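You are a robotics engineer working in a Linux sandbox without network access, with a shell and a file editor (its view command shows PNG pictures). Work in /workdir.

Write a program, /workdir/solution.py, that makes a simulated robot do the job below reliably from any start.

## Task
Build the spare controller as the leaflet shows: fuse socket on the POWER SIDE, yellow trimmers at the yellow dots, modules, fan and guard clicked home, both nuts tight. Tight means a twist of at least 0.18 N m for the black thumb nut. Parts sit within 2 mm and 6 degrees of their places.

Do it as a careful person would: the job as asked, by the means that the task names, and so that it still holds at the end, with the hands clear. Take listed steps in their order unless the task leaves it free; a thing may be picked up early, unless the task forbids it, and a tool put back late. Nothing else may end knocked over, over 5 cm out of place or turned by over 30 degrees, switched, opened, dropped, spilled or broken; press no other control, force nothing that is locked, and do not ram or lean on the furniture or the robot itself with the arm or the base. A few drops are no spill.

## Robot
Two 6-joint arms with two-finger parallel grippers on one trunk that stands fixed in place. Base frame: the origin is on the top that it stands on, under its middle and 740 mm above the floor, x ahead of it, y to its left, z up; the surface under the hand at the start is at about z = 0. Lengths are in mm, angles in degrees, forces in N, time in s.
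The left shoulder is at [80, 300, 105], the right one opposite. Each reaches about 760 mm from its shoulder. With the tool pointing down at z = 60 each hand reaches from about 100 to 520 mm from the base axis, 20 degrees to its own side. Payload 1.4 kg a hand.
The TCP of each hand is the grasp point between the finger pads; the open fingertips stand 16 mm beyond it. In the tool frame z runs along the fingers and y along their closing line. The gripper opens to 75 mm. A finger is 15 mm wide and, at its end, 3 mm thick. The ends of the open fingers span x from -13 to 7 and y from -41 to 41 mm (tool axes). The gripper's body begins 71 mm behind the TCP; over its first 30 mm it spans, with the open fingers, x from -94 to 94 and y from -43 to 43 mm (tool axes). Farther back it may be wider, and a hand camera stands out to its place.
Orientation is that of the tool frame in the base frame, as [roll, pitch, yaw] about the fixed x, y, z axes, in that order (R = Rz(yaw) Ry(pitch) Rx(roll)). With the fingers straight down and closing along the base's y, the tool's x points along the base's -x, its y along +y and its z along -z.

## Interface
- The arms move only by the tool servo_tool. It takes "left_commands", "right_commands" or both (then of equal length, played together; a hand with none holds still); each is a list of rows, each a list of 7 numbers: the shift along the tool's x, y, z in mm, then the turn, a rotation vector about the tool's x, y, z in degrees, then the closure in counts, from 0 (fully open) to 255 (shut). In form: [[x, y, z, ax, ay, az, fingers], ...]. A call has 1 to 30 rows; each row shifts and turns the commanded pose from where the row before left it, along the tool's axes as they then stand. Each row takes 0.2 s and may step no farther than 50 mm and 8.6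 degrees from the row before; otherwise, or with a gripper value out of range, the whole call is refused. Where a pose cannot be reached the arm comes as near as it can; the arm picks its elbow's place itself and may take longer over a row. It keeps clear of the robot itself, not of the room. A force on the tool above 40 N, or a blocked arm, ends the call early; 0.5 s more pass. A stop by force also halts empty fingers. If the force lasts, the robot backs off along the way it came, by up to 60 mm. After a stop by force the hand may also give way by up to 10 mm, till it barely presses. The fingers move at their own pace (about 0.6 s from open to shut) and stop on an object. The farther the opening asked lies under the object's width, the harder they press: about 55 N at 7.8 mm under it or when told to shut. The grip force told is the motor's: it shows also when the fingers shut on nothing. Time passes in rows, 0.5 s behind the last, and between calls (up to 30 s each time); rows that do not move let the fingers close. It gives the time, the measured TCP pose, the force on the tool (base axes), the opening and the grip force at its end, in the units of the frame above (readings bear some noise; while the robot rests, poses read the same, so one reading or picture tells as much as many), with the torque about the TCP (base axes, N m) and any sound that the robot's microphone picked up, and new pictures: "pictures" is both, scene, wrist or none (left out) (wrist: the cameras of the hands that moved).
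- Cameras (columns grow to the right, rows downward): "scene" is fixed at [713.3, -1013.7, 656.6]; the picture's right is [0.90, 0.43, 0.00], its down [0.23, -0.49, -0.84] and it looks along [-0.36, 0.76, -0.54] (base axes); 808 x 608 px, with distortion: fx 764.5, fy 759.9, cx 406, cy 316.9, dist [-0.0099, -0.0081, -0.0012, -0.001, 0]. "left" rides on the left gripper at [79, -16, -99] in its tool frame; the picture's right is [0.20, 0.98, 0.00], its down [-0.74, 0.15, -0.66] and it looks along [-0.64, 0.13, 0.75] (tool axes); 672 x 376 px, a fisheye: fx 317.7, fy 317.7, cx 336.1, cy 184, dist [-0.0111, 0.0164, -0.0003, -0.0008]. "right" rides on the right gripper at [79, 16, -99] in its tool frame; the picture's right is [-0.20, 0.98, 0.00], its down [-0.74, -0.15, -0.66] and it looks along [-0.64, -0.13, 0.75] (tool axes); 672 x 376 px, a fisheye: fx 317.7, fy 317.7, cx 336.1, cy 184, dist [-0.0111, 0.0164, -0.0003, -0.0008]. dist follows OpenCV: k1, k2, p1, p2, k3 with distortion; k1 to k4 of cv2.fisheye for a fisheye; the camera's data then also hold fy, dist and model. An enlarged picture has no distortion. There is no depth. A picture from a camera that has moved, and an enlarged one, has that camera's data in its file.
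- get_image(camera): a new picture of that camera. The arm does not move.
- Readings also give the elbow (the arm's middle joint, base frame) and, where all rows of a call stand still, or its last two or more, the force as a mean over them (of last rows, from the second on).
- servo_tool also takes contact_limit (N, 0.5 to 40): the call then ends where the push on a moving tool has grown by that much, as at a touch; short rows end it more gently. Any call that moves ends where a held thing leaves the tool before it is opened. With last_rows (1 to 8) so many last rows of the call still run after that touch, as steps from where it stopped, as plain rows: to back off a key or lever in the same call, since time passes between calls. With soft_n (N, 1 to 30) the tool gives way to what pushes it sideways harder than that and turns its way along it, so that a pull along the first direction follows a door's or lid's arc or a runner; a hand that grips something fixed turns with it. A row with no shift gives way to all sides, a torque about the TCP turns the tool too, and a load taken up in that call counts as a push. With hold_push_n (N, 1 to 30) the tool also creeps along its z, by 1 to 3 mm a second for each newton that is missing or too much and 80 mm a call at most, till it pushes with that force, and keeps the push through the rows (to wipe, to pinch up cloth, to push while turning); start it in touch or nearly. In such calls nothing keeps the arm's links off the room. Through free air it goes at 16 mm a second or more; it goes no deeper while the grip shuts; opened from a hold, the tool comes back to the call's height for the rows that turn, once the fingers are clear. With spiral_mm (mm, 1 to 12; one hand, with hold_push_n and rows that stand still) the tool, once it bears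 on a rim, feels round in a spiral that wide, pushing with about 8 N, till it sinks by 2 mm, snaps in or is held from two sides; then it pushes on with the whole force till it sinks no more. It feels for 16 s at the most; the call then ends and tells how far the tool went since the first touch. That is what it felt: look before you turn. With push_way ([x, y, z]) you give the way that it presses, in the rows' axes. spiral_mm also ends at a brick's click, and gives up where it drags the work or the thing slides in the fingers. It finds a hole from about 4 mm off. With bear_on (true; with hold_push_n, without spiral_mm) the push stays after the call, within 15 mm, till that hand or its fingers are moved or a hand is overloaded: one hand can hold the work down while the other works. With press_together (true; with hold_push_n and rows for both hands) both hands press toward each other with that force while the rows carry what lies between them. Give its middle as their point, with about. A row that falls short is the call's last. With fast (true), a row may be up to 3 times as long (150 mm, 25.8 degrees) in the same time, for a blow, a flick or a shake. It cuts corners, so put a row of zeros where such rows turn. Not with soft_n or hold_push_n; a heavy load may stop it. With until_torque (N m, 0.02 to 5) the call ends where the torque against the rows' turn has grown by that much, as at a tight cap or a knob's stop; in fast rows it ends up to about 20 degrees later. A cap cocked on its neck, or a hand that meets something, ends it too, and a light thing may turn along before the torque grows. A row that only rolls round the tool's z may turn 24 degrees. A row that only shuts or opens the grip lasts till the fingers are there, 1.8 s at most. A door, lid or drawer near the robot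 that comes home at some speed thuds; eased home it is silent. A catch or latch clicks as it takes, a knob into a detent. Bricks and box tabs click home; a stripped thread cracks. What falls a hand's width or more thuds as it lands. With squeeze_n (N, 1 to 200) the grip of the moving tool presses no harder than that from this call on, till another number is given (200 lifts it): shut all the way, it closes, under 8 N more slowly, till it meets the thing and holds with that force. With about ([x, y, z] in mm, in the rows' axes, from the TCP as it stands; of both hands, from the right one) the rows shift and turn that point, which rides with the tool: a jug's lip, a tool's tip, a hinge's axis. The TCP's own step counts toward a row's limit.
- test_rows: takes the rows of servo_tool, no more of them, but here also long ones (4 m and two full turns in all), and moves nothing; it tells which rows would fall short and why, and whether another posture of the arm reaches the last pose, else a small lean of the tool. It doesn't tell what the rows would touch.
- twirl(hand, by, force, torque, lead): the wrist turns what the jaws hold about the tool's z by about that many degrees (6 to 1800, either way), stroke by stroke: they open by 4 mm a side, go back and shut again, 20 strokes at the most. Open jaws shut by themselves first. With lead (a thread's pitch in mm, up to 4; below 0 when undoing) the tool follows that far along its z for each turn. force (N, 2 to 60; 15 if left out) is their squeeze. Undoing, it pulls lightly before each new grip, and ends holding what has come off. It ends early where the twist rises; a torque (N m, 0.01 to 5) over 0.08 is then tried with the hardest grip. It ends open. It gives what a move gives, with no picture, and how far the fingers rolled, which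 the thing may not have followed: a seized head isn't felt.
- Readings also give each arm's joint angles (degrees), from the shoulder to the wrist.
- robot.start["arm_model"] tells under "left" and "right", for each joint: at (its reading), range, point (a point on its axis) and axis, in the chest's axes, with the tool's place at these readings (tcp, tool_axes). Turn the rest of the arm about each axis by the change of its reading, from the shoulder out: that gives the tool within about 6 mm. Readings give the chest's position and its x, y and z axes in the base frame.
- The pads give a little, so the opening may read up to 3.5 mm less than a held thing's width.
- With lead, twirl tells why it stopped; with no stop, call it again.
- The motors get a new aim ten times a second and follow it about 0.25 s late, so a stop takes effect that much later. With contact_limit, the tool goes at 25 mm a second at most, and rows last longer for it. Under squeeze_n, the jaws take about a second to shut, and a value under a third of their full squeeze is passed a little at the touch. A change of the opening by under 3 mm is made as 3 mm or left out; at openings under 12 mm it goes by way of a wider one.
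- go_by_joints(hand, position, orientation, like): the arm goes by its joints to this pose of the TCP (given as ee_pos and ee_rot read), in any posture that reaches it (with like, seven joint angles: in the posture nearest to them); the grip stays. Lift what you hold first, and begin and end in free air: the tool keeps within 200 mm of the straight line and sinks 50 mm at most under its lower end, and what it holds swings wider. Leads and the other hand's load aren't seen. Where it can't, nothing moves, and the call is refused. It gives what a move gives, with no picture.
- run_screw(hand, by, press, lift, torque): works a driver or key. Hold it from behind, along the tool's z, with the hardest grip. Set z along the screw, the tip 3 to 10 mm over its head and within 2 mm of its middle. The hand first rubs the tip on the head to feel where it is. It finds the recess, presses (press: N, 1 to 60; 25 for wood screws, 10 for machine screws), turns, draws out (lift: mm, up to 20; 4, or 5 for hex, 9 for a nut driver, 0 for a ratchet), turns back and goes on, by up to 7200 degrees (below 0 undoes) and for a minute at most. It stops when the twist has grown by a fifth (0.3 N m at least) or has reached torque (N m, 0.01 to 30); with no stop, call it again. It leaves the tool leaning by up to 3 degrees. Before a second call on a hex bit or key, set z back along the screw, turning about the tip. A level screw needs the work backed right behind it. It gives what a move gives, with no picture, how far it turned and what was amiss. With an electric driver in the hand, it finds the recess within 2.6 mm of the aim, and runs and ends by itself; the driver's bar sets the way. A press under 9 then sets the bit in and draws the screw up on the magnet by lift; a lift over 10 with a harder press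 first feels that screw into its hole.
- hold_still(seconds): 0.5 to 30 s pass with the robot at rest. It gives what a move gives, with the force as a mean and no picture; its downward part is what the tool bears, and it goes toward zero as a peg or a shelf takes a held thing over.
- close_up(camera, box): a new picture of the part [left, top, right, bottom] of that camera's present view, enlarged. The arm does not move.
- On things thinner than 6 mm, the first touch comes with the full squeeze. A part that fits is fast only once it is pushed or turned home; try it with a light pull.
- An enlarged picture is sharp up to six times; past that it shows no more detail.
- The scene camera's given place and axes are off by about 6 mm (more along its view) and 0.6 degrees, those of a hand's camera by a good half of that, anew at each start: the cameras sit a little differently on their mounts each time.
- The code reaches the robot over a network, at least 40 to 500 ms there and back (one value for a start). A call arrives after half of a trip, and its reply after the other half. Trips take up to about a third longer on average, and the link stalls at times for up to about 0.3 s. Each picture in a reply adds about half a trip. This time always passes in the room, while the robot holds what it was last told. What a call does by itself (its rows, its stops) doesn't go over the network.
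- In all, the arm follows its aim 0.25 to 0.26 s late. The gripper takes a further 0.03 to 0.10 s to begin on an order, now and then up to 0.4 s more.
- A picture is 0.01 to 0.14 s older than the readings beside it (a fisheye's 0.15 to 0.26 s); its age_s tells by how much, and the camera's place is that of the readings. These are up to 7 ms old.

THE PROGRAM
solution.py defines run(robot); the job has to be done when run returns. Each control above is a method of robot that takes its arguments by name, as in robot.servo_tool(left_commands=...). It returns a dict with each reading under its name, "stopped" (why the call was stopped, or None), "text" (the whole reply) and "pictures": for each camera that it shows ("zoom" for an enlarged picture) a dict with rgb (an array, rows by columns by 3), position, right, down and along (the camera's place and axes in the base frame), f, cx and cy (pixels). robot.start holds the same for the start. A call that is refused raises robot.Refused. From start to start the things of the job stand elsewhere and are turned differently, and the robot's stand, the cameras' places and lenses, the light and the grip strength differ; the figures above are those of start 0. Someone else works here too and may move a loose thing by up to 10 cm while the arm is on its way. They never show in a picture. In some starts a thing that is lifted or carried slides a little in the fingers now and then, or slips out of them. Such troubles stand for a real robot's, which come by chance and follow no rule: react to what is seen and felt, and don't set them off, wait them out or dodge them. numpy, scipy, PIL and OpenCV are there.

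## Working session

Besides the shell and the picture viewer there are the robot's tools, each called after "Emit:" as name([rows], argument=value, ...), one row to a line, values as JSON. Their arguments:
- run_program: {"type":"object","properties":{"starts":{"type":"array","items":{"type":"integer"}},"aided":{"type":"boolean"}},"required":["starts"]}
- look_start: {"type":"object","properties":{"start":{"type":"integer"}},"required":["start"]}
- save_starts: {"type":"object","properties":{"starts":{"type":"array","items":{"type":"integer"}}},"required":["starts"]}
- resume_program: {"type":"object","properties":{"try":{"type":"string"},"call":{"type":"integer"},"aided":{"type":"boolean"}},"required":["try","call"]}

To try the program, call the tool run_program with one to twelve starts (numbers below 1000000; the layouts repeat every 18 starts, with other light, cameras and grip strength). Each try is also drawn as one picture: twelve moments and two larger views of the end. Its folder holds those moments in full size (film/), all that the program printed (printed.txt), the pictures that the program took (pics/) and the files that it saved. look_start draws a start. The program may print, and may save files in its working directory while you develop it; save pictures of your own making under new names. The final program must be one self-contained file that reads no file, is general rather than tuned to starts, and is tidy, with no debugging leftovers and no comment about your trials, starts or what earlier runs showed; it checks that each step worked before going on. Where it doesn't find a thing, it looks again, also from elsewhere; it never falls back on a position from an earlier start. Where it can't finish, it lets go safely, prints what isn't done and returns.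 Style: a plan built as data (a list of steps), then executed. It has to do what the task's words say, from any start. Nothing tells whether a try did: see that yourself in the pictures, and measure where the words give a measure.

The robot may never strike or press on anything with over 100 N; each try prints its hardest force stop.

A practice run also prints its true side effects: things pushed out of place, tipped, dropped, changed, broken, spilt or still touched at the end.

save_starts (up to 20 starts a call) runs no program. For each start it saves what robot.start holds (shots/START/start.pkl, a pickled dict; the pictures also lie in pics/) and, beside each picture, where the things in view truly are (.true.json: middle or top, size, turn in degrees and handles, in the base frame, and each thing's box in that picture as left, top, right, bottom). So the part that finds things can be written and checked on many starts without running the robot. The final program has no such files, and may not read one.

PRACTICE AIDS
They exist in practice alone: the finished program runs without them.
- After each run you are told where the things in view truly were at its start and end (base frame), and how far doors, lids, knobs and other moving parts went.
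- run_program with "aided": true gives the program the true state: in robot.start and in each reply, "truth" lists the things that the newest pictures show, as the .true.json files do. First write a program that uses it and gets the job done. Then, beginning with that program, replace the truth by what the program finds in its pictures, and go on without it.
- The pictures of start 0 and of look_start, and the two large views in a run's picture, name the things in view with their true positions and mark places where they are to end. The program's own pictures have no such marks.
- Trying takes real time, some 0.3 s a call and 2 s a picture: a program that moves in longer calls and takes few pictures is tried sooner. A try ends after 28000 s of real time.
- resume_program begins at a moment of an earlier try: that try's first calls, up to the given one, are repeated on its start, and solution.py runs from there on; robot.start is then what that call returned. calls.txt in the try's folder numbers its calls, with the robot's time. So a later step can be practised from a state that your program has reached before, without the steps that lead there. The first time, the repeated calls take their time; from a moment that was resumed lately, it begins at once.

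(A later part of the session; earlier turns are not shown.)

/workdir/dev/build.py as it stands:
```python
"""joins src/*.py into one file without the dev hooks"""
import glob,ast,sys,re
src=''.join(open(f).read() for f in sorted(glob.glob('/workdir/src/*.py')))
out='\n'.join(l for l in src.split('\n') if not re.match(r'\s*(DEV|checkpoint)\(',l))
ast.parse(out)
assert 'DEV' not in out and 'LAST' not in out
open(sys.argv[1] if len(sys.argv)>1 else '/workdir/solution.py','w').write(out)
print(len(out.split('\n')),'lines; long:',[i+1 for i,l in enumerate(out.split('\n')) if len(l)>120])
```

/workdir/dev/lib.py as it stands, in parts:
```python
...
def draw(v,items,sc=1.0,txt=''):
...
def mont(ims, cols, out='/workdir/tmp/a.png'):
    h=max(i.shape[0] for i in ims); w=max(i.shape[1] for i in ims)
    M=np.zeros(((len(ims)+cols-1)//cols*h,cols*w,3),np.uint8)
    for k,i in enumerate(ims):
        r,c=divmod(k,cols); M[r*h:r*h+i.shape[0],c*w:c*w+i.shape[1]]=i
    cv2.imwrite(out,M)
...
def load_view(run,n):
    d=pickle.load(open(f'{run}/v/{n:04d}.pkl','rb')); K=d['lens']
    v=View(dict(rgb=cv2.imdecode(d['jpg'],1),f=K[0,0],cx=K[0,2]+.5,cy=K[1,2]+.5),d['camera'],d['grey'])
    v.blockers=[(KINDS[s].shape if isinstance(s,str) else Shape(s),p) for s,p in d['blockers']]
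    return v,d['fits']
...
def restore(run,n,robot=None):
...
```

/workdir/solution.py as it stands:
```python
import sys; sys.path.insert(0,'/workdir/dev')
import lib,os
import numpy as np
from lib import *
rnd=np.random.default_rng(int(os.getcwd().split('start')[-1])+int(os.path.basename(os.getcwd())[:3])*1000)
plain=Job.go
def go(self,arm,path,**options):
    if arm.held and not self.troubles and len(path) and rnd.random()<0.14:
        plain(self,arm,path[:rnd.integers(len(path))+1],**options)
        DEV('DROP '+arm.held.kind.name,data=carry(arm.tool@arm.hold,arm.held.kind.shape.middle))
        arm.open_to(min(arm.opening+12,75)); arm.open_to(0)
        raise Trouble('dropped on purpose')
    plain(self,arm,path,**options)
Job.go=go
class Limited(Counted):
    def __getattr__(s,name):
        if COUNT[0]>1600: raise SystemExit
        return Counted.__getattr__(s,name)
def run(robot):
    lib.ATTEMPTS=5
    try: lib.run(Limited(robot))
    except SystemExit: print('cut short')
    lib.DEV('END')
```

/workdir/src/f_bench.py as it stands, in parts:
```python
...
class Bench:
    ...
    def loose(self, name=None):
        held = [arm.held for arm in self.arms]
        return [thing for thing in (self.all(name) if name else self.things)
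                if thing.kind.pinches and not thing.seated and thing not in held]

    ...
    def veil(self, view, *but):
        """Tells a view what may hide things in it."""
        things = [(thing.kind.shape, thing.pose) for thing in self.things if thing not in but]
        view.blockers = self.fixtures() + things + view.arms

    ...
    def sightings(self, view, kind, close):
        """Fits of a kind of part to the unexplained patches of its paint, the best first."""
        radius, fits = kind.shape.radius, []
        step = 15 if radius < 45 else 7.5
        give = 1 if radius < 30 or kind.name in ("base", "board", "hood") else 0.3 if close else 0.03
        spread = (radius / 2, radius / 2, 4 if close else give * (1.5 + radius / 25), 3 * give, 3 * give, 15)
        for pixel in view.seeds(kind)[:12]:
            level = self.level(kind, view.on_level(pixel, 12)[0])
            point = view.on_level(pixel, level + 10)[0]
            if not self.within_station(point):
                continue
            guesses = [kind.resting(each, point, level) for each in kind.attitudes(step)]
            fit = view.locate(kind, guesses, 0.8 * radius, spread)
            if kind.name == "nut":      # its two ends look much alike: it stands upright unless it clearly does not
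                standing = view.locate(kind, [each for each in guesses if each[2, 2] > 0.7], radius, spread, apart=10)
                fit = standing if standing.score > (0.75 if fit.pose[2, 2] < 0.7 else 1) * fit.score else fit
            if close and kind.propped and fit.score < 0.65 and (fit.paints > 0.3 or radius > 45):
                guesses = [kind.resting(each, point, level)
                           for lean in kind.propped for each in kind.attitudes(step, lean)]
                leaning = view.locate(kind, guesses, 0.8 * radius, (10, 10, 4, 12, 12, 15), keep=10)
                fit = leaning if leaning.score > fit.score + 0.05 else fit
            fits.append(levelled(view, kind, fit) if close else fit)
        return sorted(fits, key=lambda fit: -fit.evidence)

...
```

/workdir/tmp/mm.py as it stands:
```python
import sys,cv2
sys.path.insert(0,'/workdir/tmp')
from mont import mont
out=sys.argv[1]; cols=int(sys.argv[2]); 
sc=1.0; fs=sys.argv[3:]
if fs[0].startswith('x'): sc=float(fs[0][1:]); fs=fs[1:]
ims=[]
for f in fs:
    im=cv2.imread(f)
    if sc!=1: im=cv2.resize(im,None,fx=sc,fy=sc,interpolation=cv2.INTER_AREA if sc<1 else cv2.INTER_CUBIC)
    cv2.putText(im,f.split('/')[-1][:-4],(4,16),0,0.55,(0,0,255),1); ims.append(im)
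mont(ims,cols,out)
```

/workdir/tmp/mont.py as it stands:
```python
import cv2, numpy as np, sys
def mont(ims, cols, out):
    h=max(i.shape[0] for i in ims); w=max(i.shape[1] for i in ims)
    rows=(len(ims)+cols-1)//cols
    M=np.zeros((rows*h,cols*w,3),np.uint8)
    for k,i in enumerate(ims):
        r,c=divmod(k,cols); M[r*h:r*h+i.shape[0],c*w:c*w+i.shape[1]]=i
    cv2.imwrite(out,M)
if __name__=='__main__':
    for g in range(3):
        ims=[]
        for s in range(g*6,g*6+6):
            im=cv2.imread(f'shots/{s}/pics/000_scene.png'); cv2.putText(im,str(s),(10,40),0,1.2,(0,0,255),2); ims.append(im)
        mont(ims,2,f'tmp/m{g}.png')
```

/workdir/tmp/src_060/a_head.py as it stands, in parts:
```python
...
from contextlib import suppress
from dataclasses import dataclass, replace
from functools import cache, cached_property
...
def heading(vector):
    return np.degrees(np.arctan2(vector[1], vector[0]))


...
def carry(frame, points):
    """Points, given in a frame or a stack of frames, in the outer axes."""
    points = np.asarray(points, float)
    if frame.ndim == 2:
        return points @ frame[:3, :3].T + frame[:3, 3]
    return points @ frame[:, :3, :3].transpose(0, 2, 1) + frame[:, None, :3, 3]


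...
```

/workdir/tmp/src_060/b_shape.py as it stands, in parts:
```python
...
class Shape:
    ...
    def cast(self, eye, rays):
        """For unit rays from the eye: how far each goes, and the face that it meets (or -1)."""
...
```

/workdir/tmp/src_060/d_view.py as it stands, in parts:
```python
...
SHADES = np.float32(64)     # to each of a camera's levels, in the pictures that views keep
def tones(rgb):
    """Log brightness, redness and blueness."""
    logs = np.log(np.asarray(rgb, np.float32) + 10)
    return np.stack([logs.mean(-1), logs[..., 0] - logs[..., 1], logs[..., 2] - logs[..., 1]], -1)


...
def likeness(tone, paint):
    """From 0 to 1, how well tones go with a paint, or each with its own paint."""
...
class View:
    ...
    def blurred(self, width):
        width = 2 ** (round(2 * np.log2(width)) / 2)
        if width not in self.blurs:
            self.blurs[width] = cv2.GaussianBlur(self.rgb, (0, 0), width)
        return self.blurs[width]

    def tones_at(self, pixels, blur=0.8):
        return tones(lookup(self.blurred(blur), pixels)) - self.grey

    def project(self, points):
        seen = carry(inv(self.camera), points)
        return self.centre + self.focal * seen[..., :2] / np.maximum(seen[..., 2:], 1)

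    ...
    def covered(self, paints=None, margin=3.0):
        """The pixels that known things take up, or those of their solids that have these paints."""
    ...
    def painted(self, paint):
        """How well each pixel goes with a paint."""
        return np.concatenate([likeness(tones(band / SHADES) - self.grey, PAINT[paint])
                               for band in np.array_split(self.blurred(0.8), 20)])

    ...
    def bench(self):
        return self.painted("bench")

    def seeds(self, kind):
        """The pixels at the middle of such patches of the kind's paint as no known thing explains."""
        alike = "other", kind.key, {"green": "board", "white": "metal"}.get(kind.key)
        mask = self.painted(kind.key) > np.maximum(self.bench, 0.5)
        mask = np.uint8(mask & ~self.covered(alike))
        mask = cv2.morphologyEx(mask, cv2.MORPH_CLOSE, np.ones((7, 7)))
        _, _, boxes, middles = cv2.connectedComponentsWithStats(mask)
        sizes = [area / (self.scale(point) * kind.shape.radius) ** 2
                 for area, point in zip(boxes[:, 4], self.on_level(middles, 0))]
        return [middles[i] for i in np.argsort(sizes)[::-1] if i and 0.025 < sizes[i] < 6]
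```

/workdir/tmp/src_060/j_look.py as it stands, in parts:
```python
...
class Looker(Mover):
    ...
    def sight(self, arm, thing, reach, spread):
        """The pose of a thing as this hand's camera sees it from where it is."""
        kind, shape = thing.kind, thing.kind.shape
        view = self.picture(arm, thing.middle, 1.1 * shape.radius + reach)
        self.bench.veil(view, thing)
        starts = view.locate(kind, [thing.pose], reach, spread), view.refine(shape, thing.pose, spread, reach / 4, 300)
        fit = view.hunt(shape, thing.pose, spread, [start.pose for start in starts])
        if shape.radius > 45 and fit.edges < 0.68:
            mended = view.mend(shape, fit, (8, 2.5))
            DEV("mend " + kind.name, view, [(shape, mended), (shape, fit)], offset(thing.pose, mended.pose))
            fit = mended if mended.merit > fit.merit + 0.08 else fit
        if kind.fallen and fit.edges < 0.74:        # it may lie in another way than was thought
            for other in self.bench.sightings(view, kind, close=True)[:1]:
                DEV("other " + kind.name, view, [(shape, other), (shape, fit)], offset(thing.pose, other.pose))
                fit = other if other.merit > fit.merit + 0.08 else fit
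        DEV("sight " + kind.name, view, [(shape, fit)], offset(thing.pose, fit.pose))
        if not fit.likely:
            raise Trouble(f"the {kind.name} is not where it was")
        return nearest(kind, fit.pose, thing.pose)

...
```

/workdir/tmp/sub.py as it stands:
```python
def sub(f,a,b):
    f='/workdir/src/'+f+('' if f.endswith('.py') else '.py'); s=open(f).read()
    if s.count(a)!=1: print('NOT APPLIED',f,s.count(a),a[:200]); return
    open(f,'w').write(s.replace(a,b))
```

```bash
cd /workdir && grep -v -E ' lag |  >' runs/062_start6/log.txt | awk '/nut 1 done/{f=1} f' | cut -c1-150 | head -24; echo; grep -v -E ' lag |  >' runs/062_start15/log.txt | awk '/DROP terminal/{f=1} f' | cut -c1-150 | head -10
```

```text
1126 CHECKPOINT nut 1 done  [wall 3863 cpu 793 mem 403] t=2432
1129 spot nut 0.72x0.85/0.93 [474.3 507.5   7.4  -1.1]
1129 survey 0.00x0.00/0.00 [473.5 508.4   7.4]
1129 choose  [-1. -1.  0.]
1129 drag nut left  [  0.5  20.1   0.   27.7 474.3 507.5   7.4]
1132 sight nut 0.79x0.79/0.93 [-0.15  0.11 -0.61  0.96  1.65 -0.88]
1135 touched  [ 5.7  2.9 -1.8  0.9 -1.8  0.  -1.5 -0.6  5.9 25.4 25.5 98.2 32.4 14.3 79.1]
1136 dragged  [ 9.1 18.3 -1.   0.1 -2.1 -0.6  0.5 20.1  0.   0.7 -1.7  1.4]
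1140 spot nut 0.73x0.78/0.65 [485.  523.4   7.4  -1.3]
1140 survey 0.00x0.00/0.00 [474.7 527.6   7.4]
1140 choose  [-1. -1.  1.]
1140 TROUBLE nut 2  the nut cannot be taken hold of @ persist>fit>fetch>take
1147 survey 0.00x0.00/0.00 [485.  523.4   7.4]
1150 spot nut 0.76x0.89/0.64 [485.6 523.7   7.4  -3.3]
1150 survey 0.00x0.00/0.00 [485.  523.4   7.4]
1153 survey 0.00x0.00/0.00 [485.6 523.7   7.4]
1156 spot nut 0.79x0.82/0.63 [486.3 523.9   7.4  -3.2]
1156 survey 0.00x0.00/0.00 [485.6 523.7   7.4]
1159 survey 0.00x0.00/0.00 [486.3 523.9   7.4]
1162 spot nut 0.77x0.84/0.62 [486.3 523.4   7.4  -3.5]
1162 survey 0.00x0.00/0.00 [486.3 523.9   7.4]
1165 survey 0.00x0.00/0.00 [486.3 523.4   7.4]
1168 spot nut 0.79x0.80/0.58 [486.6 523.5   7.4  -4.2]
1168 survey 0.00x0.00/0.00 [486.3 523.4   7.4]

609 DROP terminal block  [ 373.6 -277.9   69.3]
611 TROUBLE terminal block  dropped on purpose @ persist>fit>offer>enter>travel>go
618 survey  [ 373.6 -277.3   11.1]
621 survey  [ 373.6 -277.3   11.1]
637 spot nut 0.68x0.83/1.00 [ 497.7 -186.4    7.4   -3.7]
637 survey  [ 397.8 -252.2    0. ]
640 spot fan 0.83x0.87/0.81 [ 572.7 -292.9    9.7   -1.3]
640 survey  [ 510.4 -365.8    0. ]
643 survey  [ 285.2 -138.5    0. ]
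646 spot nut 0.71x0.97/1.00 [ 498.8 -187.4    7.4   -1.3]
```

```bash
cd /workdir && cat > tmp/h4.py <<'EOF'
import sys; sys.path.insert(0,'/workdir/dev')
from lib import *
for run in sorted(glob.glob('/workdir/runs/0[56]*')):
    s=int(run.split('start')[-1])
    if s%18 in (6,) and os.path.exists(run+'/c'):
        cs=sorted(int(f[:-4]) for f in os.listdir(run+'/c'))
        for c in (cs[0],cs[-1]):
            job=restore(os.path.basename(run),c); l=job.bench.one('leaflet').pose; b=job.bench.one('base').pose
            print(os.path.basename(run),c,'leaflet',l[:3,3],round(heading(l[:3,0]),1),'base',b[:3,3],round(heading(b[:3,0]),1),[t.middle for t in job.bench.loose('nut')])
EOF
python tmp/h4.py; V=runs/062_start6/v; python tmp/mm.py tmp/a.png 3 x0.6 $V/1129_survey.jpg $V/1140_survey.jpg $V/1153_survey.jpg runs/062_start15/v/0618_survey.jpg runs/062_start15/v/0621_survey.jpg runs/062_start15/v/0637_survey.jpg
```

```text
051_start132 32 leaflet [518.63 550.48   0.  ] -89.5 base [294.48 548.58   0.  ] -89.3 [array([473.3 , 510.14,  12.89]), array([387.7 , 613.32,   7.43])]
051_start132 1076 leaflet [518.63 550.48   0.  ] -89.5 base [294.48 548.58   0.  ] -89.3 []
062_start6 100 leaflet [486.64 523.96   0.03] -93.8 base [295.89 549.75   0.  ] -90.0 [array([474.55, 510.12,   7.43]), array([391.45, 613.19,   7.43])]
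062_start6 1126 leaflet [486.64 523.96   0.03] -93.8 base [295.89 549.75   0.  ] -90.0 [array([473.54, 508.4 ,   7.44])]
```

View /workdir/tmp/a.png

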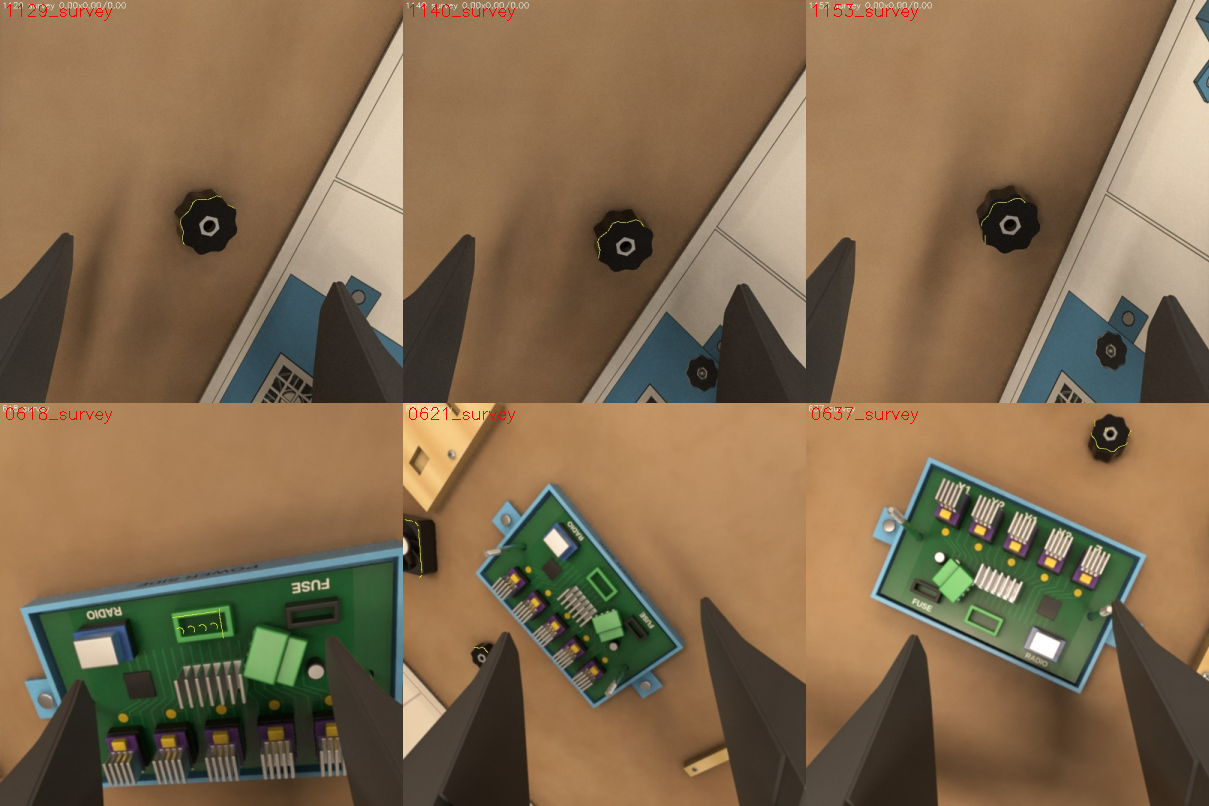

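```bash
cd /workdir && grep -n "^PAINTS" -B3 -A10 src/b_shape.py src/d_view.py src/a_head.py | cut -d- -f3- | head -24; cat > tmp/h5.py <<'EOF'
import sys; sys.path.insert(0,'/workdir/dev')
from lib import *
ims=[]
for n in (618,621,637):
    v,f=load_view('/workdir/runs/062_start15',n)
    g,b=v.painted('green'),v.painted('board')
    t=tones(v.blurred(0.8)/SHADES)-v.grey
    im=np.uint8(np.dstack([b*255,g*255,(g>0.5)*(g>b+0.2)*255]))
    ims.append(cv2.resize(im,None,fx=.6,fy=.6))
    for name,p in dict(term={618:(460,420),621:(340,375),637:(245,295)}[n],board={618:(300,440),621:(300,280),637:(340,240)}[n],glare={618:(450,340),621:(330,240),637:(470,400)}[n]).items(): print(n,name,t[p[1],p[0]],g[p[1],p[0]],b[p[1],p[0]])
mont(ims,3)
EOF
python tmp/h5.py
```

```text
# ---------------------------------------------------------------- shapes

# Each paint's hue and its spread, and the ranges of its saturation and of its brightness over the bench's.
src/b_shape.py:5:PAINTS = {
    "bench": (-50, 2, 0.22, 0.42, -0.8, 0.1),
    "wood": (-68, 2, 0.22, 0.5, 0.33, 1.2),
    "paper": (-60, 10, 0.03, 0.17, -0.1, 1.5),
    "black": (-40, 15, -0.12, 0.14, -3.0, -0.3),
    "metal": (-40, 10, -0.1, 0.12, -0.6, 1.5),
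    "white": (-40, 10, -0.05, 0.08, 0.0, 1.5),
    "blue": (154, 4, 0.3, 0.7, -0.7, 0.7),
    "board": (212, 3, 0.25, 1.2, -1.2, 0.4),
    "green": (226, 9, 0.45, 1.4, -1.2, 0.5),
    "red": (-8, 4, 0.3, 1.6, -1.2, 1.0),
618 term [ 0.11 -0.36 -0.32] 0.96875095 0.5741519
618 board [-0.81 -0.63 -0.4 ] 0.6645764 0.9971347
618 glare [-0.82 -0.76 -0.45] 0.5820894 0.9845541
621 term [ 0.02 -0.42 -0.36] 0.94820976 0.5900358
621 board [-0.68 -0.68 -0.42] 0.6374529 0.99999475
621 glare [ 0.09 -0.31  0.22] 0.005697779 0.0089332545
637 term [ 0.23 -0.42 -0.37] 0.95533264 0.5591875
637 board [ 0.28  0.12 -0.41] 0.042298127 0.0040967064
637 glare [-0.2  -0.28 -0.21] 0.29419723 0.8992422
```

View /workdir/tmp/a.png

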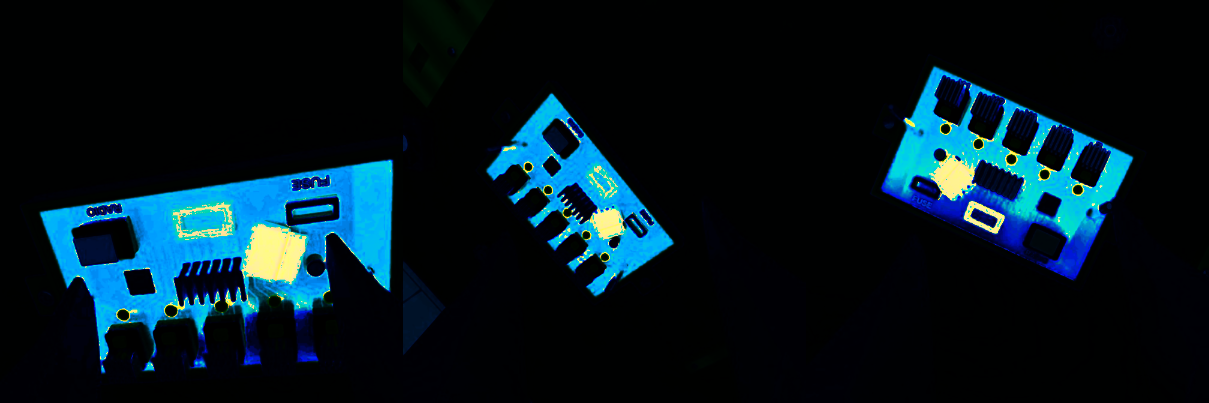

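```bash
cd /workdir/tmp && cat > e14.py <<'EOF'
from sub import sub
sub('d_view','''        alike = "other", kind.key, {"green": "board", "white": "metal"}.get(kind.key)
        mask = self.painted(kind.key) > np.maximum(self.bench, 0.5)
        mask = np.uint8(mask & ~self.covered(alike))
''','''        least = np.maximum(self.bench, 0.5)
        if alike := {"green": "board", "white": "metal"}.get(kind.key):
            least = np.maximum(least, self.covered([alike]) * (self.painted(alike) + 0.2))
        mask = np.uint8((self.painted(kind.key) > least) & ~self.covered(["other", kind.key]))
''')
EOF
python e14.py; cd ..; cat > tmp/h6.py <<'EOF'
import sys; sys.path.insert(0,'/workdir/dev')
from lib import *
ims=[]
job=restore('062_start15',sorted(int(f[:-4]) for f in os.listdir('/workdir/runs/062_start15/c'))[-1]); b=job.bench
b.things=[t for t in b.things if t.kind.name!='terminal block']
for n in (618,621,637):
    v,f=load_view('/workdir/runs/062_start15',n); b.veil(v)
    t=time.time(); fs=b.sightings(v,KINDS['terminal block'],True)
    print(n,[(round(float(x.edges),2),round(float(x.paints),2),round(float(x.evidence),2),carry(x.pose,TERMINAL.middle)) for x in fs],round(time.time()-t,1))
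    ims.append(draw(v,[(TERMINAL,x.pose,(0,0,255)) for x in fs],0.6))
mont(ims,3)
EOF
python tmp/h6.py; sed -n '/^class Fit/,/def merit/p' src/d_view.py
```

```text
618 [(0.51, 0.83, 0.41, array([ 418.98, -271.23,   24.26])), (0.59, 0.8, 0.4, array([ 409.34, -321.95,   24.49])), (0.38, 1.0, 0.37, array([ 362.74, -243.39,   23.76])), (0.37, 1.0, 0.37, array([ 365.64, -243.25,   29.5 ])), (0.44, 0.79, 0.34, array([ 319.91, -239.44,   26.38])), (0.4, 0.82, 0.33, array([ 369.29, -222.72,   21.32])), (0.35, 0.89, 0.3, array([ 421.87, -294.29,   27.46])), (0.39, 0.81, 0.3, array([ 399.22, -275.11,   26.63])), (0.33, 0.83, 0.28, array([ 374.56, -243.39,   24.77])), (0.26, 0.9, 0.21, array([ 369.59, -234.76,   21.05])), (0.31, 0.6, 0.16, array([ 387.03, -241.92,   21.52]))] 19.1
621 [(0.66, 0.79, 0.47, array([ 413.06, -325.98,   21.26])), (0.45, 0.93, 0.41, array([ 405.41, -276.07,   26.24])), (0.45, 0.92, 0.41, array([ 405.32, -276.14,   26.38])), (0.47, 0.89, 0.4, array([ 458.29, -283.76,   29.52])), (0.49, 0.88, 0.37, array([ 378.21, -234.14,   21.16])), (0.41, 0.89, 0.37, array([ 372.47, -221.42,   25.62])), (0.4, 0.93, 0.36, array([ 423.4 , -296.52,   27.14])), (0.43, 0.88, 0.34, array([ 372.21, -226.41,   22.12])), (0.42, 0.8, 0.34, array([ 387.73, -239.7 ,   23.33])), (0.38, 0.95, 0.34, array([ 373.44, -239.78,   21.83])), (0.45, 0.7, 0.27, array([ 416.57, -247.73,   20.84])), (0.28, 0.91, 0.24, array([ 372.7 , -225.19,   22.8 ]))] 16.7
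637 [(0.5, 0.89, 0.44, array([ 396.71, -241.24,   25.76])), (0.49, 0.89, 0.43, array([ 396.71, -241.31,   26.01])), (0.49, 0.92, 0.42, array([ 429.84, -271.91,   21.15])), (0.46, 1.0, 0.42, array([ 361.06, -240.61,   14.79])), (0.46, 0.88, 0.41, array([ 397.83, -243.23,   29.29])), (0.4, 0.96, 0.36, array([ 408.15, -273.53,   21.78])), (0.42, 0.92, 0.36, array([ 429.87, -271.92,   20.82])), (0.43, 0.9, 0.35, array([ 413.52, -253.57,   21.28])), (0.41, 0.96, 0.35, array([ 355.01, -200.48,   14.74])), (0.64, 0.67, 0.34, array([ 426.82, -235.93,   24.75])), (0.4, 0.89, 0.3, array([ 360.39, -190.14,   14.68])), (0.3, 0.91, 0.26, array([ 458.95, -286.09,   22.3 ]))] 20.3
class Fit:
    """A shape's pose in a view, with the shares of its edges and paints that bear it out."""
    pose: np.ndarray
    edges: float = 0.0
    paints: float = 0.0
    shown: float = 0.0
    spread: np.ndarray = None

    @property
    def score(self):
        return self.edges * self.paints

    @property
    def evidence(self):
        """Its score, less for what is hidden of it."""
        return self.score * self.shown ** 0.5

    @property
    def merit(self):
```

```bash
cd /workdir && cat > tmp/h7.py <<'EOF'
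import sys; sys.path.insert(0,'/workdir/dev')
from lib import *
out=[]
for run in sorted(glob.glob('/workdir/runs/05[014]*')+glob.glob('/workdir/runs/062*')):
    fs=sorted(glob.glob(run+'/v/*hold_terminal*.jpg'))[-1:]+sorted(glob.glob(run+'/v/*sight_terminal*.jpg'))[-1:]
    row=[]
    for f in fs:
        try: v,fits=load_view(run,int(os.path.basename(f)[:4]))
        except Exception as e: continue
        if fits[0][0]!='terminal block': continue
        T=fits[0][1]; c=v.project(carry(T,TERMINAL.corners)); lo,hi=np.clip([c.min(0),c.max(0)],0,v.size-1)
        px=np.stack(np.meshgrid(*np.linspace(lo,hi,30).T),-1).reshape(-1,2)
        d,face=v.cast(TERMINAL,T,px); t=v.tones_at(px[face>=0]); g,b=likeness(t,PAINT['green']),likeness(t,PAINT['board'])
        ok=np.maximum(g,b)>0.4
        row.append((round(float(np.median(np.degrees(np.arctan2(t[ok,2],t[ok,1]))%360))),round(float(((g-b)[ok]>0.1).mean()),2),round(float(((g-b)[ok]>-0.1).mean()),2)))
    out.append(row)
print(out)
EOF
python tmp/h7.py
```

```text
[[], [(218, 0.65, 0.94), (220, 0.89, 0.98)], [(218, 0.59, 0.9), (222, 0.95, 0.98)], [(220, 0.78, 0.95), (221, 0.89, 0.98)], [(219, 0.81, 0.92), (220, 0.95, 0.98)], [(218, 0.72, 0.91), (219, 0.81, 0.97)], [(219, 0.82, 0.93), (220, 0.94, 0.97)], [(219, 0.84, 0.97), (219, 0.91, 0.96)], [(218, 0.7, 0.91), (219, 0.82, 0.98)], [(218, 0.76, 0.93), (220, 0.91, 0.98)], [(218, 0.72, 0.96), (219, 0.79, 0.98)], [(219, 0.72, 0.93), (219, 0.83, 0.97)], [(218, 0.66, 0.93), (219, 0.82, 0.97)], [(218, 0.76, 0.96), (219, 0.84, 0.97)], [(219, 0.83, 0.96), (220, 0.94, 0.98)], [(219, 0.87, 0.97), (221, 0.99, 0.99)], [(218, 0.73, 0.93), (219, 0.89, 0.97)], [], [(218, 0.61, 0.95), (219, 0.86, 0.98)], [(219, 0.84, 0.98), (220, 0.92, 0.98)], [(218, 0.61, 0.97), (219, 0.72, 0.98)], [(219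, 0.75, 0.96), (220, 0.92, 0.98)], [(220, 0.82, 0.96), (220, 0.85, 0.96)], [(218, 0.64, 0.94), (220, 0.89, 0.97)], [(220, 0.94, 0.98), (222, 0.99, 0.99)], [(219, 0.85, 0.98), (220, 0.89, 0.98)], [(220, 0.92, 0.97), (220, 0.97, 0.99)], [(219, 0.75, 0.9), (219, 0.89, 0.98)], [(220, 0.96, 0.98), (219, 0.93, 0.97)], [(218, 0.65, 0.92), (219, 0.87, 0.98)], [(218, 0.75, 0.97), (220, 0.94, 0.98)], [(219, 0.88, 0.98), (221, 0.96, 0.99)], [(218, 0.55, 0.94), (220, 0.95, 0.98)], [(218, 0.63, 0.97), (220, 0.92, 0.98)], [(224, 0.95, 0.97), (220, 0.96, 0.98)], [(226, 0.98, 1.0), (218, 0.68, 0.85)], [(219, 0.79, 0.96), (221, 0.96, 0.98)], [(219, 0.82, 0.96), (221, 0.98, 0.98)]]
```

```bash
cd /workdir/tmp && cat > e15.py <<'EOF'
from sub import sub
sub('d_view','''        least = np.maximum(self.bench, 0.5)
        if alike := {"green": "board", "white": "metal"}.get(kind.key):
            least = np.maximum(least, self.covered([alike]) * (self.painted(alike) + 0.2))
        mask = np.uint8((self.painted(kind.key) > least) & ~self.covered(["other", kind.key]))
''','''        alike = "other", kind.key, {"white": "metal"}.get(kind.key)
        mask = self.painted(kind.key) > np.maximum(self.bench, 0.5)
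        mask = np.uint8(mask & ~self.covered(alike))
''')
sub('d_view','''    def seeds(self, kind):''','''    def filtered(self, kind):
        """The view in which to look for a kind of part: for a green one, the board is made grey."""
        if kind.key != "green":
            return self
        own = np.uint8(self.painted("green") > self.painted("board") + 0.05)
        board = self.covered(["board"]) & (cv2.morphologyEx(own, cv2.MORPH_OPEN, np.ones((7, 7))) == 0)
        view = copy(self)
        view.rgb, view.blurs = self.rgb.copy(), {}
        view.rgb[board] = self.rgb[board].mean(1, keepdims=True)
        return view

    def seeds(self, kind):''')
sub('a_head','''from dataclasses''','''from copy import copy
from dataclasses''')
sub('f_bench','''        radius, fits = kind.shape.radius, []
''','''        view, radius, fits = view.filtered(kind), kind.shape.radius, []
''')
sub('j_look','''        self.bench.veil(view, thing)
        starts = view.locate''','''        self.bench.veil(view, thing)
        view = view.filtered(kind)
        starts = view.locate''')
EOF
python e15.py; cd ..; python tmp/h6.py
```

```text
618 [(0.79, 0.95, 0.74, array([ 361.94, -244.13,   25.29])), (0.39, 0.76, 0.29, array([ 369.26, -245.04,   28.69]))] 3.5
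621 [(0.72, 0.96, 0.66, array([ 363.97, -243.85,   22.96]))] 1.4
637 [(0.64, 0.98, 0.61, array([ 362.19, -240.74,   20.7 ])), (0.38, 0.96, 0.36, array([ 359.61, -238.61,   23.4 ])), (0.22, 0.06, 0.01, array([ 427.6 , -300.05,   22.13])), (0.34, 0.04, 0.01, array([ 406.37, -241.22,   22.33])), (0.15, 0.06, 0.01, array([ 419.25, -295.21,   22.39])), (0.18, 0.03, 0.01, array([ 426.34, -305.46,   22.69])), (0.25, 0.02, 0.0, array([ 344.17, -190.68,   14.  ]))] 3.9
```

View /workdir/tmp/a.png

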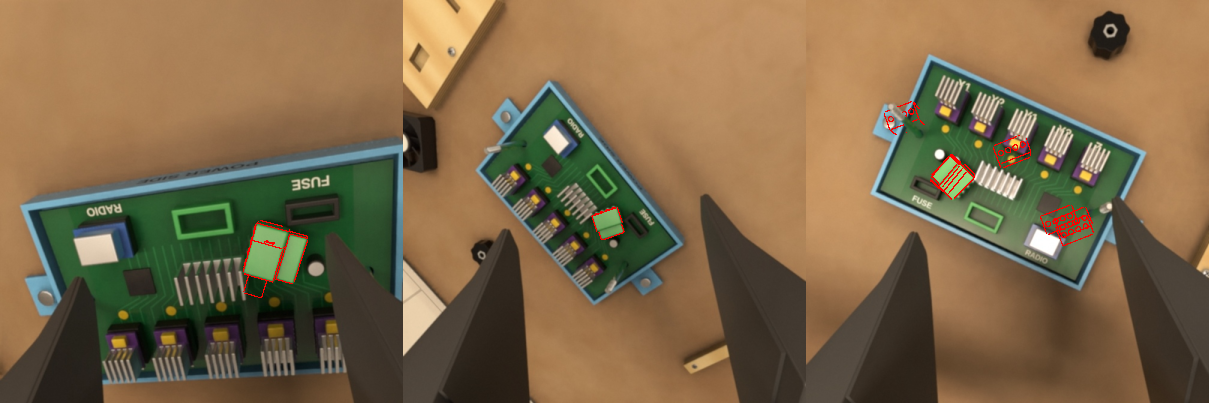

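```bash
cd /workdir && python dev/build.py && wc -l solution.py src/*.py && cat tmp/h4.py && grep -n "spot_leaflet" -r src
```

```text
2435 lines; long: []
  2434 solution.py
    86 src/a_head.py
   148 src/b_shape.py
   161 src/c_parts.py
   422 src/d_view.py
   282 src/e_arm.py
   200 src/f_bench.py
    32 src/g_calibration.py
   296 src/h_plan.py
    88 src/i_move.py
   220 src/j_look.py
   146 src/k_handle.py
   237 src/l_fit.py
   154 src/m_job.py
  4906 total
import sys; sys.path.insert(0,'/workdir/dev')
from lib import *
for run in sorted(glob.glob('/workdir/runs/0[56]*')):
    s=int(run.split('start')[-1])
    if s%18 in (6,) and os.path.exists(run+'/c'):
        cs=sorted(int(f[:-4]) for f in os.listdir(run+'/c'))
        for c in (cs[0],cs[-1]):
            job=restore(os.path.basename(run),c); l=job.bench.one('leaflet').pose; b=job.bench.one('base').pose
            print(os.path.basename(run),c,'leaflet',l[:3,3],round(heading(l[:3,0]),1),'base',b[:3,3],round(heading(b[:3,0]),1),[t.middle for t in job.bench.loose('nut')])
src/f_bench.py:189:    def spot_leaflet(self, view):
src/j_look.py:68:        self.bench.spot_leaflet(view)
src/j_look.py:79:        self.bench.spot_leaflet(view)
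```

```bash
cd /workdir && cat src/f_bench.py
```

```text
# ---------------------------------------------------------------- the bench

MAP_CORNER, MAP_SIZE = np.array([-500, -1000]), (1500, 2000)
CLUTTER_HEIGHT = 22
GOOD_FIT = 0.42


@dataclass(eq=False)
class Thing:
    kind: Kind
    pose: np.ndarray
    error: float = 4.0      # how far off its pose may be
    seated: bool = False

    @property
    def middle(self):
        return carry(self.pose, self.kind.shape.middle)

    @property
    def foot(self):
        return self.kind.foot(self.pose)

    def towing_points(self, way):
        """Where a fingertip may draw it this way: on its top, so far back that it does not tip; or behind it."""
        corners = carry(self.pose, self.kind.shape.corners) - self.middle
        halves = np.ptp(self.kind.shape.corners, axis=0) / 2
        half = min(abs(corners @ way).max(), 1 / abs(way @ self.pose[:3, :3] / halves).max())
        top = corners[:, 2].max()
        return (self.middle + top * UP + np.clip(half - 3.2 * top, 4 - half, 0) * way,
                self.middle + (3 - top) * UP - (half + 8) * way)

    def spans(self, point):
        """Whether a point lies over or under it."""
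        return (abs(carry(inv(self.pose), point))[:2] < self.kind.shape.bounds[0, 1, :2]).all()


def on_map(grid, points):
    cells = np.clip(np.round(points[..., :2] - MAP_CORNER).astype(int), 0, np.array(MAP_SIZE) - 1)
    return grid[cells[..., 1], cells[..., 0]]


def nearest(kind, frame, reference):
    """Of the poses in which a part looks the same, the one nearest to a reference."""
    return min((frame @ turn for turn in kind.turns), key=lambda each: norm(turn_of(inv(reference) @ each)))


def levelled(view, kind, fit):
    """The fit of a part that rests level, if that does about as well."""
    for rest, turn in itertools.product([*kind.rests, *kind.fallen], kind.turns):
        up = (fit.pose @ turn)[:3, :3] @ rest[2, :3]
        if angle_between(up, UP) < 6 and kind.shape.radius < 45:
            middle = carry(fit.pose, kind.shape.middle)
            guess = pose(middle) @ aligning(up, UP) @ pose(-middle) @ fit.pose
            level = view.refine(kind.shape, guess, (5, 5, 3, 0.5, 0.5, 5), 1)
            return level if level.score > fit.score - 0.06 else fit
    return fit


class Bench:
    """What is known of the things on the bench, and of the room that they leave."""

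    def __init__(self, arms):
        self.arms, self.things = arms, []
        self.seen, self.bare = np.zeros((2, *MAP_SIZE[::-1]), bool)

    def all(self, name):
        return [thing for thing in self.things if thing.kind.name == name]

    def one(self, name):
        return self.all(name)[0]

    def lacks(self, name):
        return KINDS[name].count - len(self.all(name))

    def loose(self, name=None):
        held = [arm.held for arm in self.arms]
        return [thing for thing in (self.all(name) if name else self.things)
                if thing.kind.pinches and not thing.seated and thing not in held]

    def fixtures(self):
        return [(STAND, np.eye(4))] + [(BACKDROP, leaflet.pose) for leaflet in self.all("leaflet")]

    def veil(self, view, *but):
        """Tells a view what may hide things in it."""
        things = [(thing.kind.shape, thing.pose) for thing in self.things if thing not in but]
        view.blockers = self.fixtures() + things + view.arms

    def level(self, kind, point):
        """The height at which a kind of thing would lie at this point."""
        if kind.shape.radius > 45:
            return RIM * any(base.spans(point) for base in self.all("base"))
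        return max([thing.pose[2, 3] + thing.kind.floor for thing in self.things
                    if thing.kind.floor and thing.kind is not kind and thing.pose[2, 2] > 0.7 and thing.spans(point)],
                   default=0.0)

    def put(self, thing, frame):
        """Notes where a loose thing was seen. Its height is known better than the cameras tell it."""
        thing.pose = frame
        level = self.level(thing.kind, thing.middle)
        gap = thing.foot - level
        propped = {"board": gap > 3 or level > 0, "hood": level > 0 and frame[2, 2] < 0.99}.get(thing.kind.name)
        if abs(gap) < 8 + 4 * thing.error and not propped:
            thing.pose = moved(frame, -gap * UP)

    def heights(self, arm, *but, clutter=CLUTTER_HEIGHT):
        """A map of the heights that this arm's hand has to clear."""
        others = [body for other in self.arms for body in other.bodies(other.parked)[:1 if other is arm else None]]
        bodies = [(shape, frame, 8.0) for shape, frame in self.fixtures() + others]
        bodies += [(thing.kind.shape, thing.pose, thing.error) for thing in self.things
                   if thing not in (*but, arm.held) and thing.kind.name != "leaflet"]
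        solids = [(carry(frame, np.r_[solid.foot, solid.top]), margin)
                  for shape, frame, margin in bodies for solid in shape.solids]
        grid = np.float32(self.seen & ~self.bare) * clutter
        layer = np.zeros_like(grid)
        for corners, margin in sorted(solids, key=lambda solid: solid[0][:, 2].max()):
            paint_over(layer, corners[:, :2] - MAP_CORNER, corners[:, 2].max(), margin)
        return np.maximum(grid, layer)

    def chart(self, view):
        """Notes where the view shows bare bench, and where something unknown."""
        self.veil(view)
        ground = inv(view.camera) @ pose((*MAP_CORNER, 4))
        seen, bare = (cv2.warpPerspective(np.uint8(mask), view.lens @ ground[:3, [0, 1, 3]], MAP_SIZE,
                                          flags=cv2.WARP_INVERSE_MAP | cv2.INTER_NEAREST)
                      for mask in (~view.covered(margin=8), view.bench > 0.5))
        ahead = np.greater.outer(ground[2, 1] * np.arange(MAP_SIZE[1]) + ground[2, 3],
                                 -ground[2, 0] * np.arange(MAP_SIZE[0]))
        seen = (seen > 0) & ahead
        odd = cv2.morphologyEx(np.uint8(seen & (bare == 0)), cv2.MORPH_OPEN, np.ones((7, 7)))
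        known = np.zeros_like(odd)
        for thing in self.things:
            paint_over(known, carry(thing.pose, thing.kind.shape.corners)[:, :2] - MAP_CORNER, 1, 12)
        self.bare[seen] = odd[seen] == 0
        self.seen = (self.seen | seen) & (self.bare | (known == 0))

    def taken(self, thing):
        """Whether one of its kind, or a loose thing of about its size, is known in a thing's place already."""
        radius = thing.kind.shape.radius
        rivals = [other for other in self.things if other.kind is thing.kind
                  or not other.seated and 0.5 < other.kind.shape.radius / radius < 2]
        return any(norm(other.middle - thing.middle) < (0.9 if other.kind is thing.kind else 0.6) * radius
                   for other in rivals)

    def within_station(self, point):
        bases = self.all("base")
        return not bases or norm(point[:2] - bases[0].middle[:2]) < 560

    def sightings(self, view, kind, close):
        """Fits of a kind of part to the unexplained patches of its paint, the best first."""
        view, radius, fits = view.filtered(kind), kind.shape.radius, []
        step = 15 if radius < 45 else 7.5
        give = 1 if radius < 30 or kind.name in ("base", "board", "hood") else 0.3 if close else 0.03
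        spread = (radius / 2, radius / 2, 4 if close else give * (1.5 + radius / 25), 3 * give, 3 * give, 15)
        for pixel in view.seeds(kind)[:12]:
            level = self.level(kind, view.on_level(pixel, 12)[0])
            point = view.on_level(pixel, level + 10)[0]
            if not self.within_station(point):
                continue
            guesses = [kind.resting(each, point, level) for each in kind.attitudes(step)]
            fit = view.locate(kind, guesses, 0.8 * radius, spread)
            if kind.name == "nut":      # its two ends look much alike: it stands upright unless it clearly does not
                standing = view.locate(kind, [each for each in guesses if each[2, 2] > 0.7], radius, spread, apart=10)
                fit = standing if standing.score > (0.75 if fit.pose[2, 2] < 0.7 else 1) * fit.score else fit
            if close and kind.propped and fit.score < 0.65 and (fit.paints > 0.3 or radius > 45):
                guesses = [kind.resting(each, point, level)
                           for lean in kind.propped for each in kind.attitudes(step, lean)]
                leaning = view.locate(kind, guesses, 0.8 * radius, (10, 10, 4, 12, 12, 15), keep=10)
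                fit = leaning if leaning.score > fit.score + 0.05 else fit
            fits.append(levelled(view, kind, fit) if close else fit)
        return sorted(fits, key=lambda fit: -fit.evidence)

    def spot(self, view, name, close=False):
        """Adds such things of a kind as are lacking and show in the view; gives their poses as seen."""
        kind, seen = KINDS[name], []
        if not self.lacks(name):
            return seen
        self.veil(view)
        for fit in self.sightings(view, kind, close):
            thing = Thing(kind, fit.pose, 1.5 if close else 5.0)
            self.put(thing, fit.pose)
            if fit.evidence > GOOD_FIT and fit.shown > 0.5 and self.lacks(name) and not self.taken(thing):
                self.things.append(thing)
                seen.append(fit.pose)
                DEV("spot " + name, view, [(kind.shape, fit)], np.r_[thing.middle, fit.pose[2, 3] - thing.pose[2, 3]], quiet=True)
        return seen

    def spot_leaflet(self, view):
        """The leaflet leans somewhere along a long side of the base."""
        self.veil(view)
        base = self.one("base")
        level = pose(base.middle * (1, 1, 0), (0, 0, heading(base.pose[:3, 0])))
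        guesses = [level @ turn @ pose((x, y, 0)) for turn in base.kind.turns
                   for x in (-40, 0, 40) for y in range(190, 260, 20)]
        fit = max((view.refine(LEAFLET, guess, (20, 20, 0.1, 0.1, 0.1, 5), 20, 200) for guess in guesses),
                  key=lambda fit: fit.evidence)
        if fit.score < 0.1:
            raise Trouble("the leaflet is not to be seen")
        self.things.append(Thing(KINDS["leaflet"], fit.pose))
```

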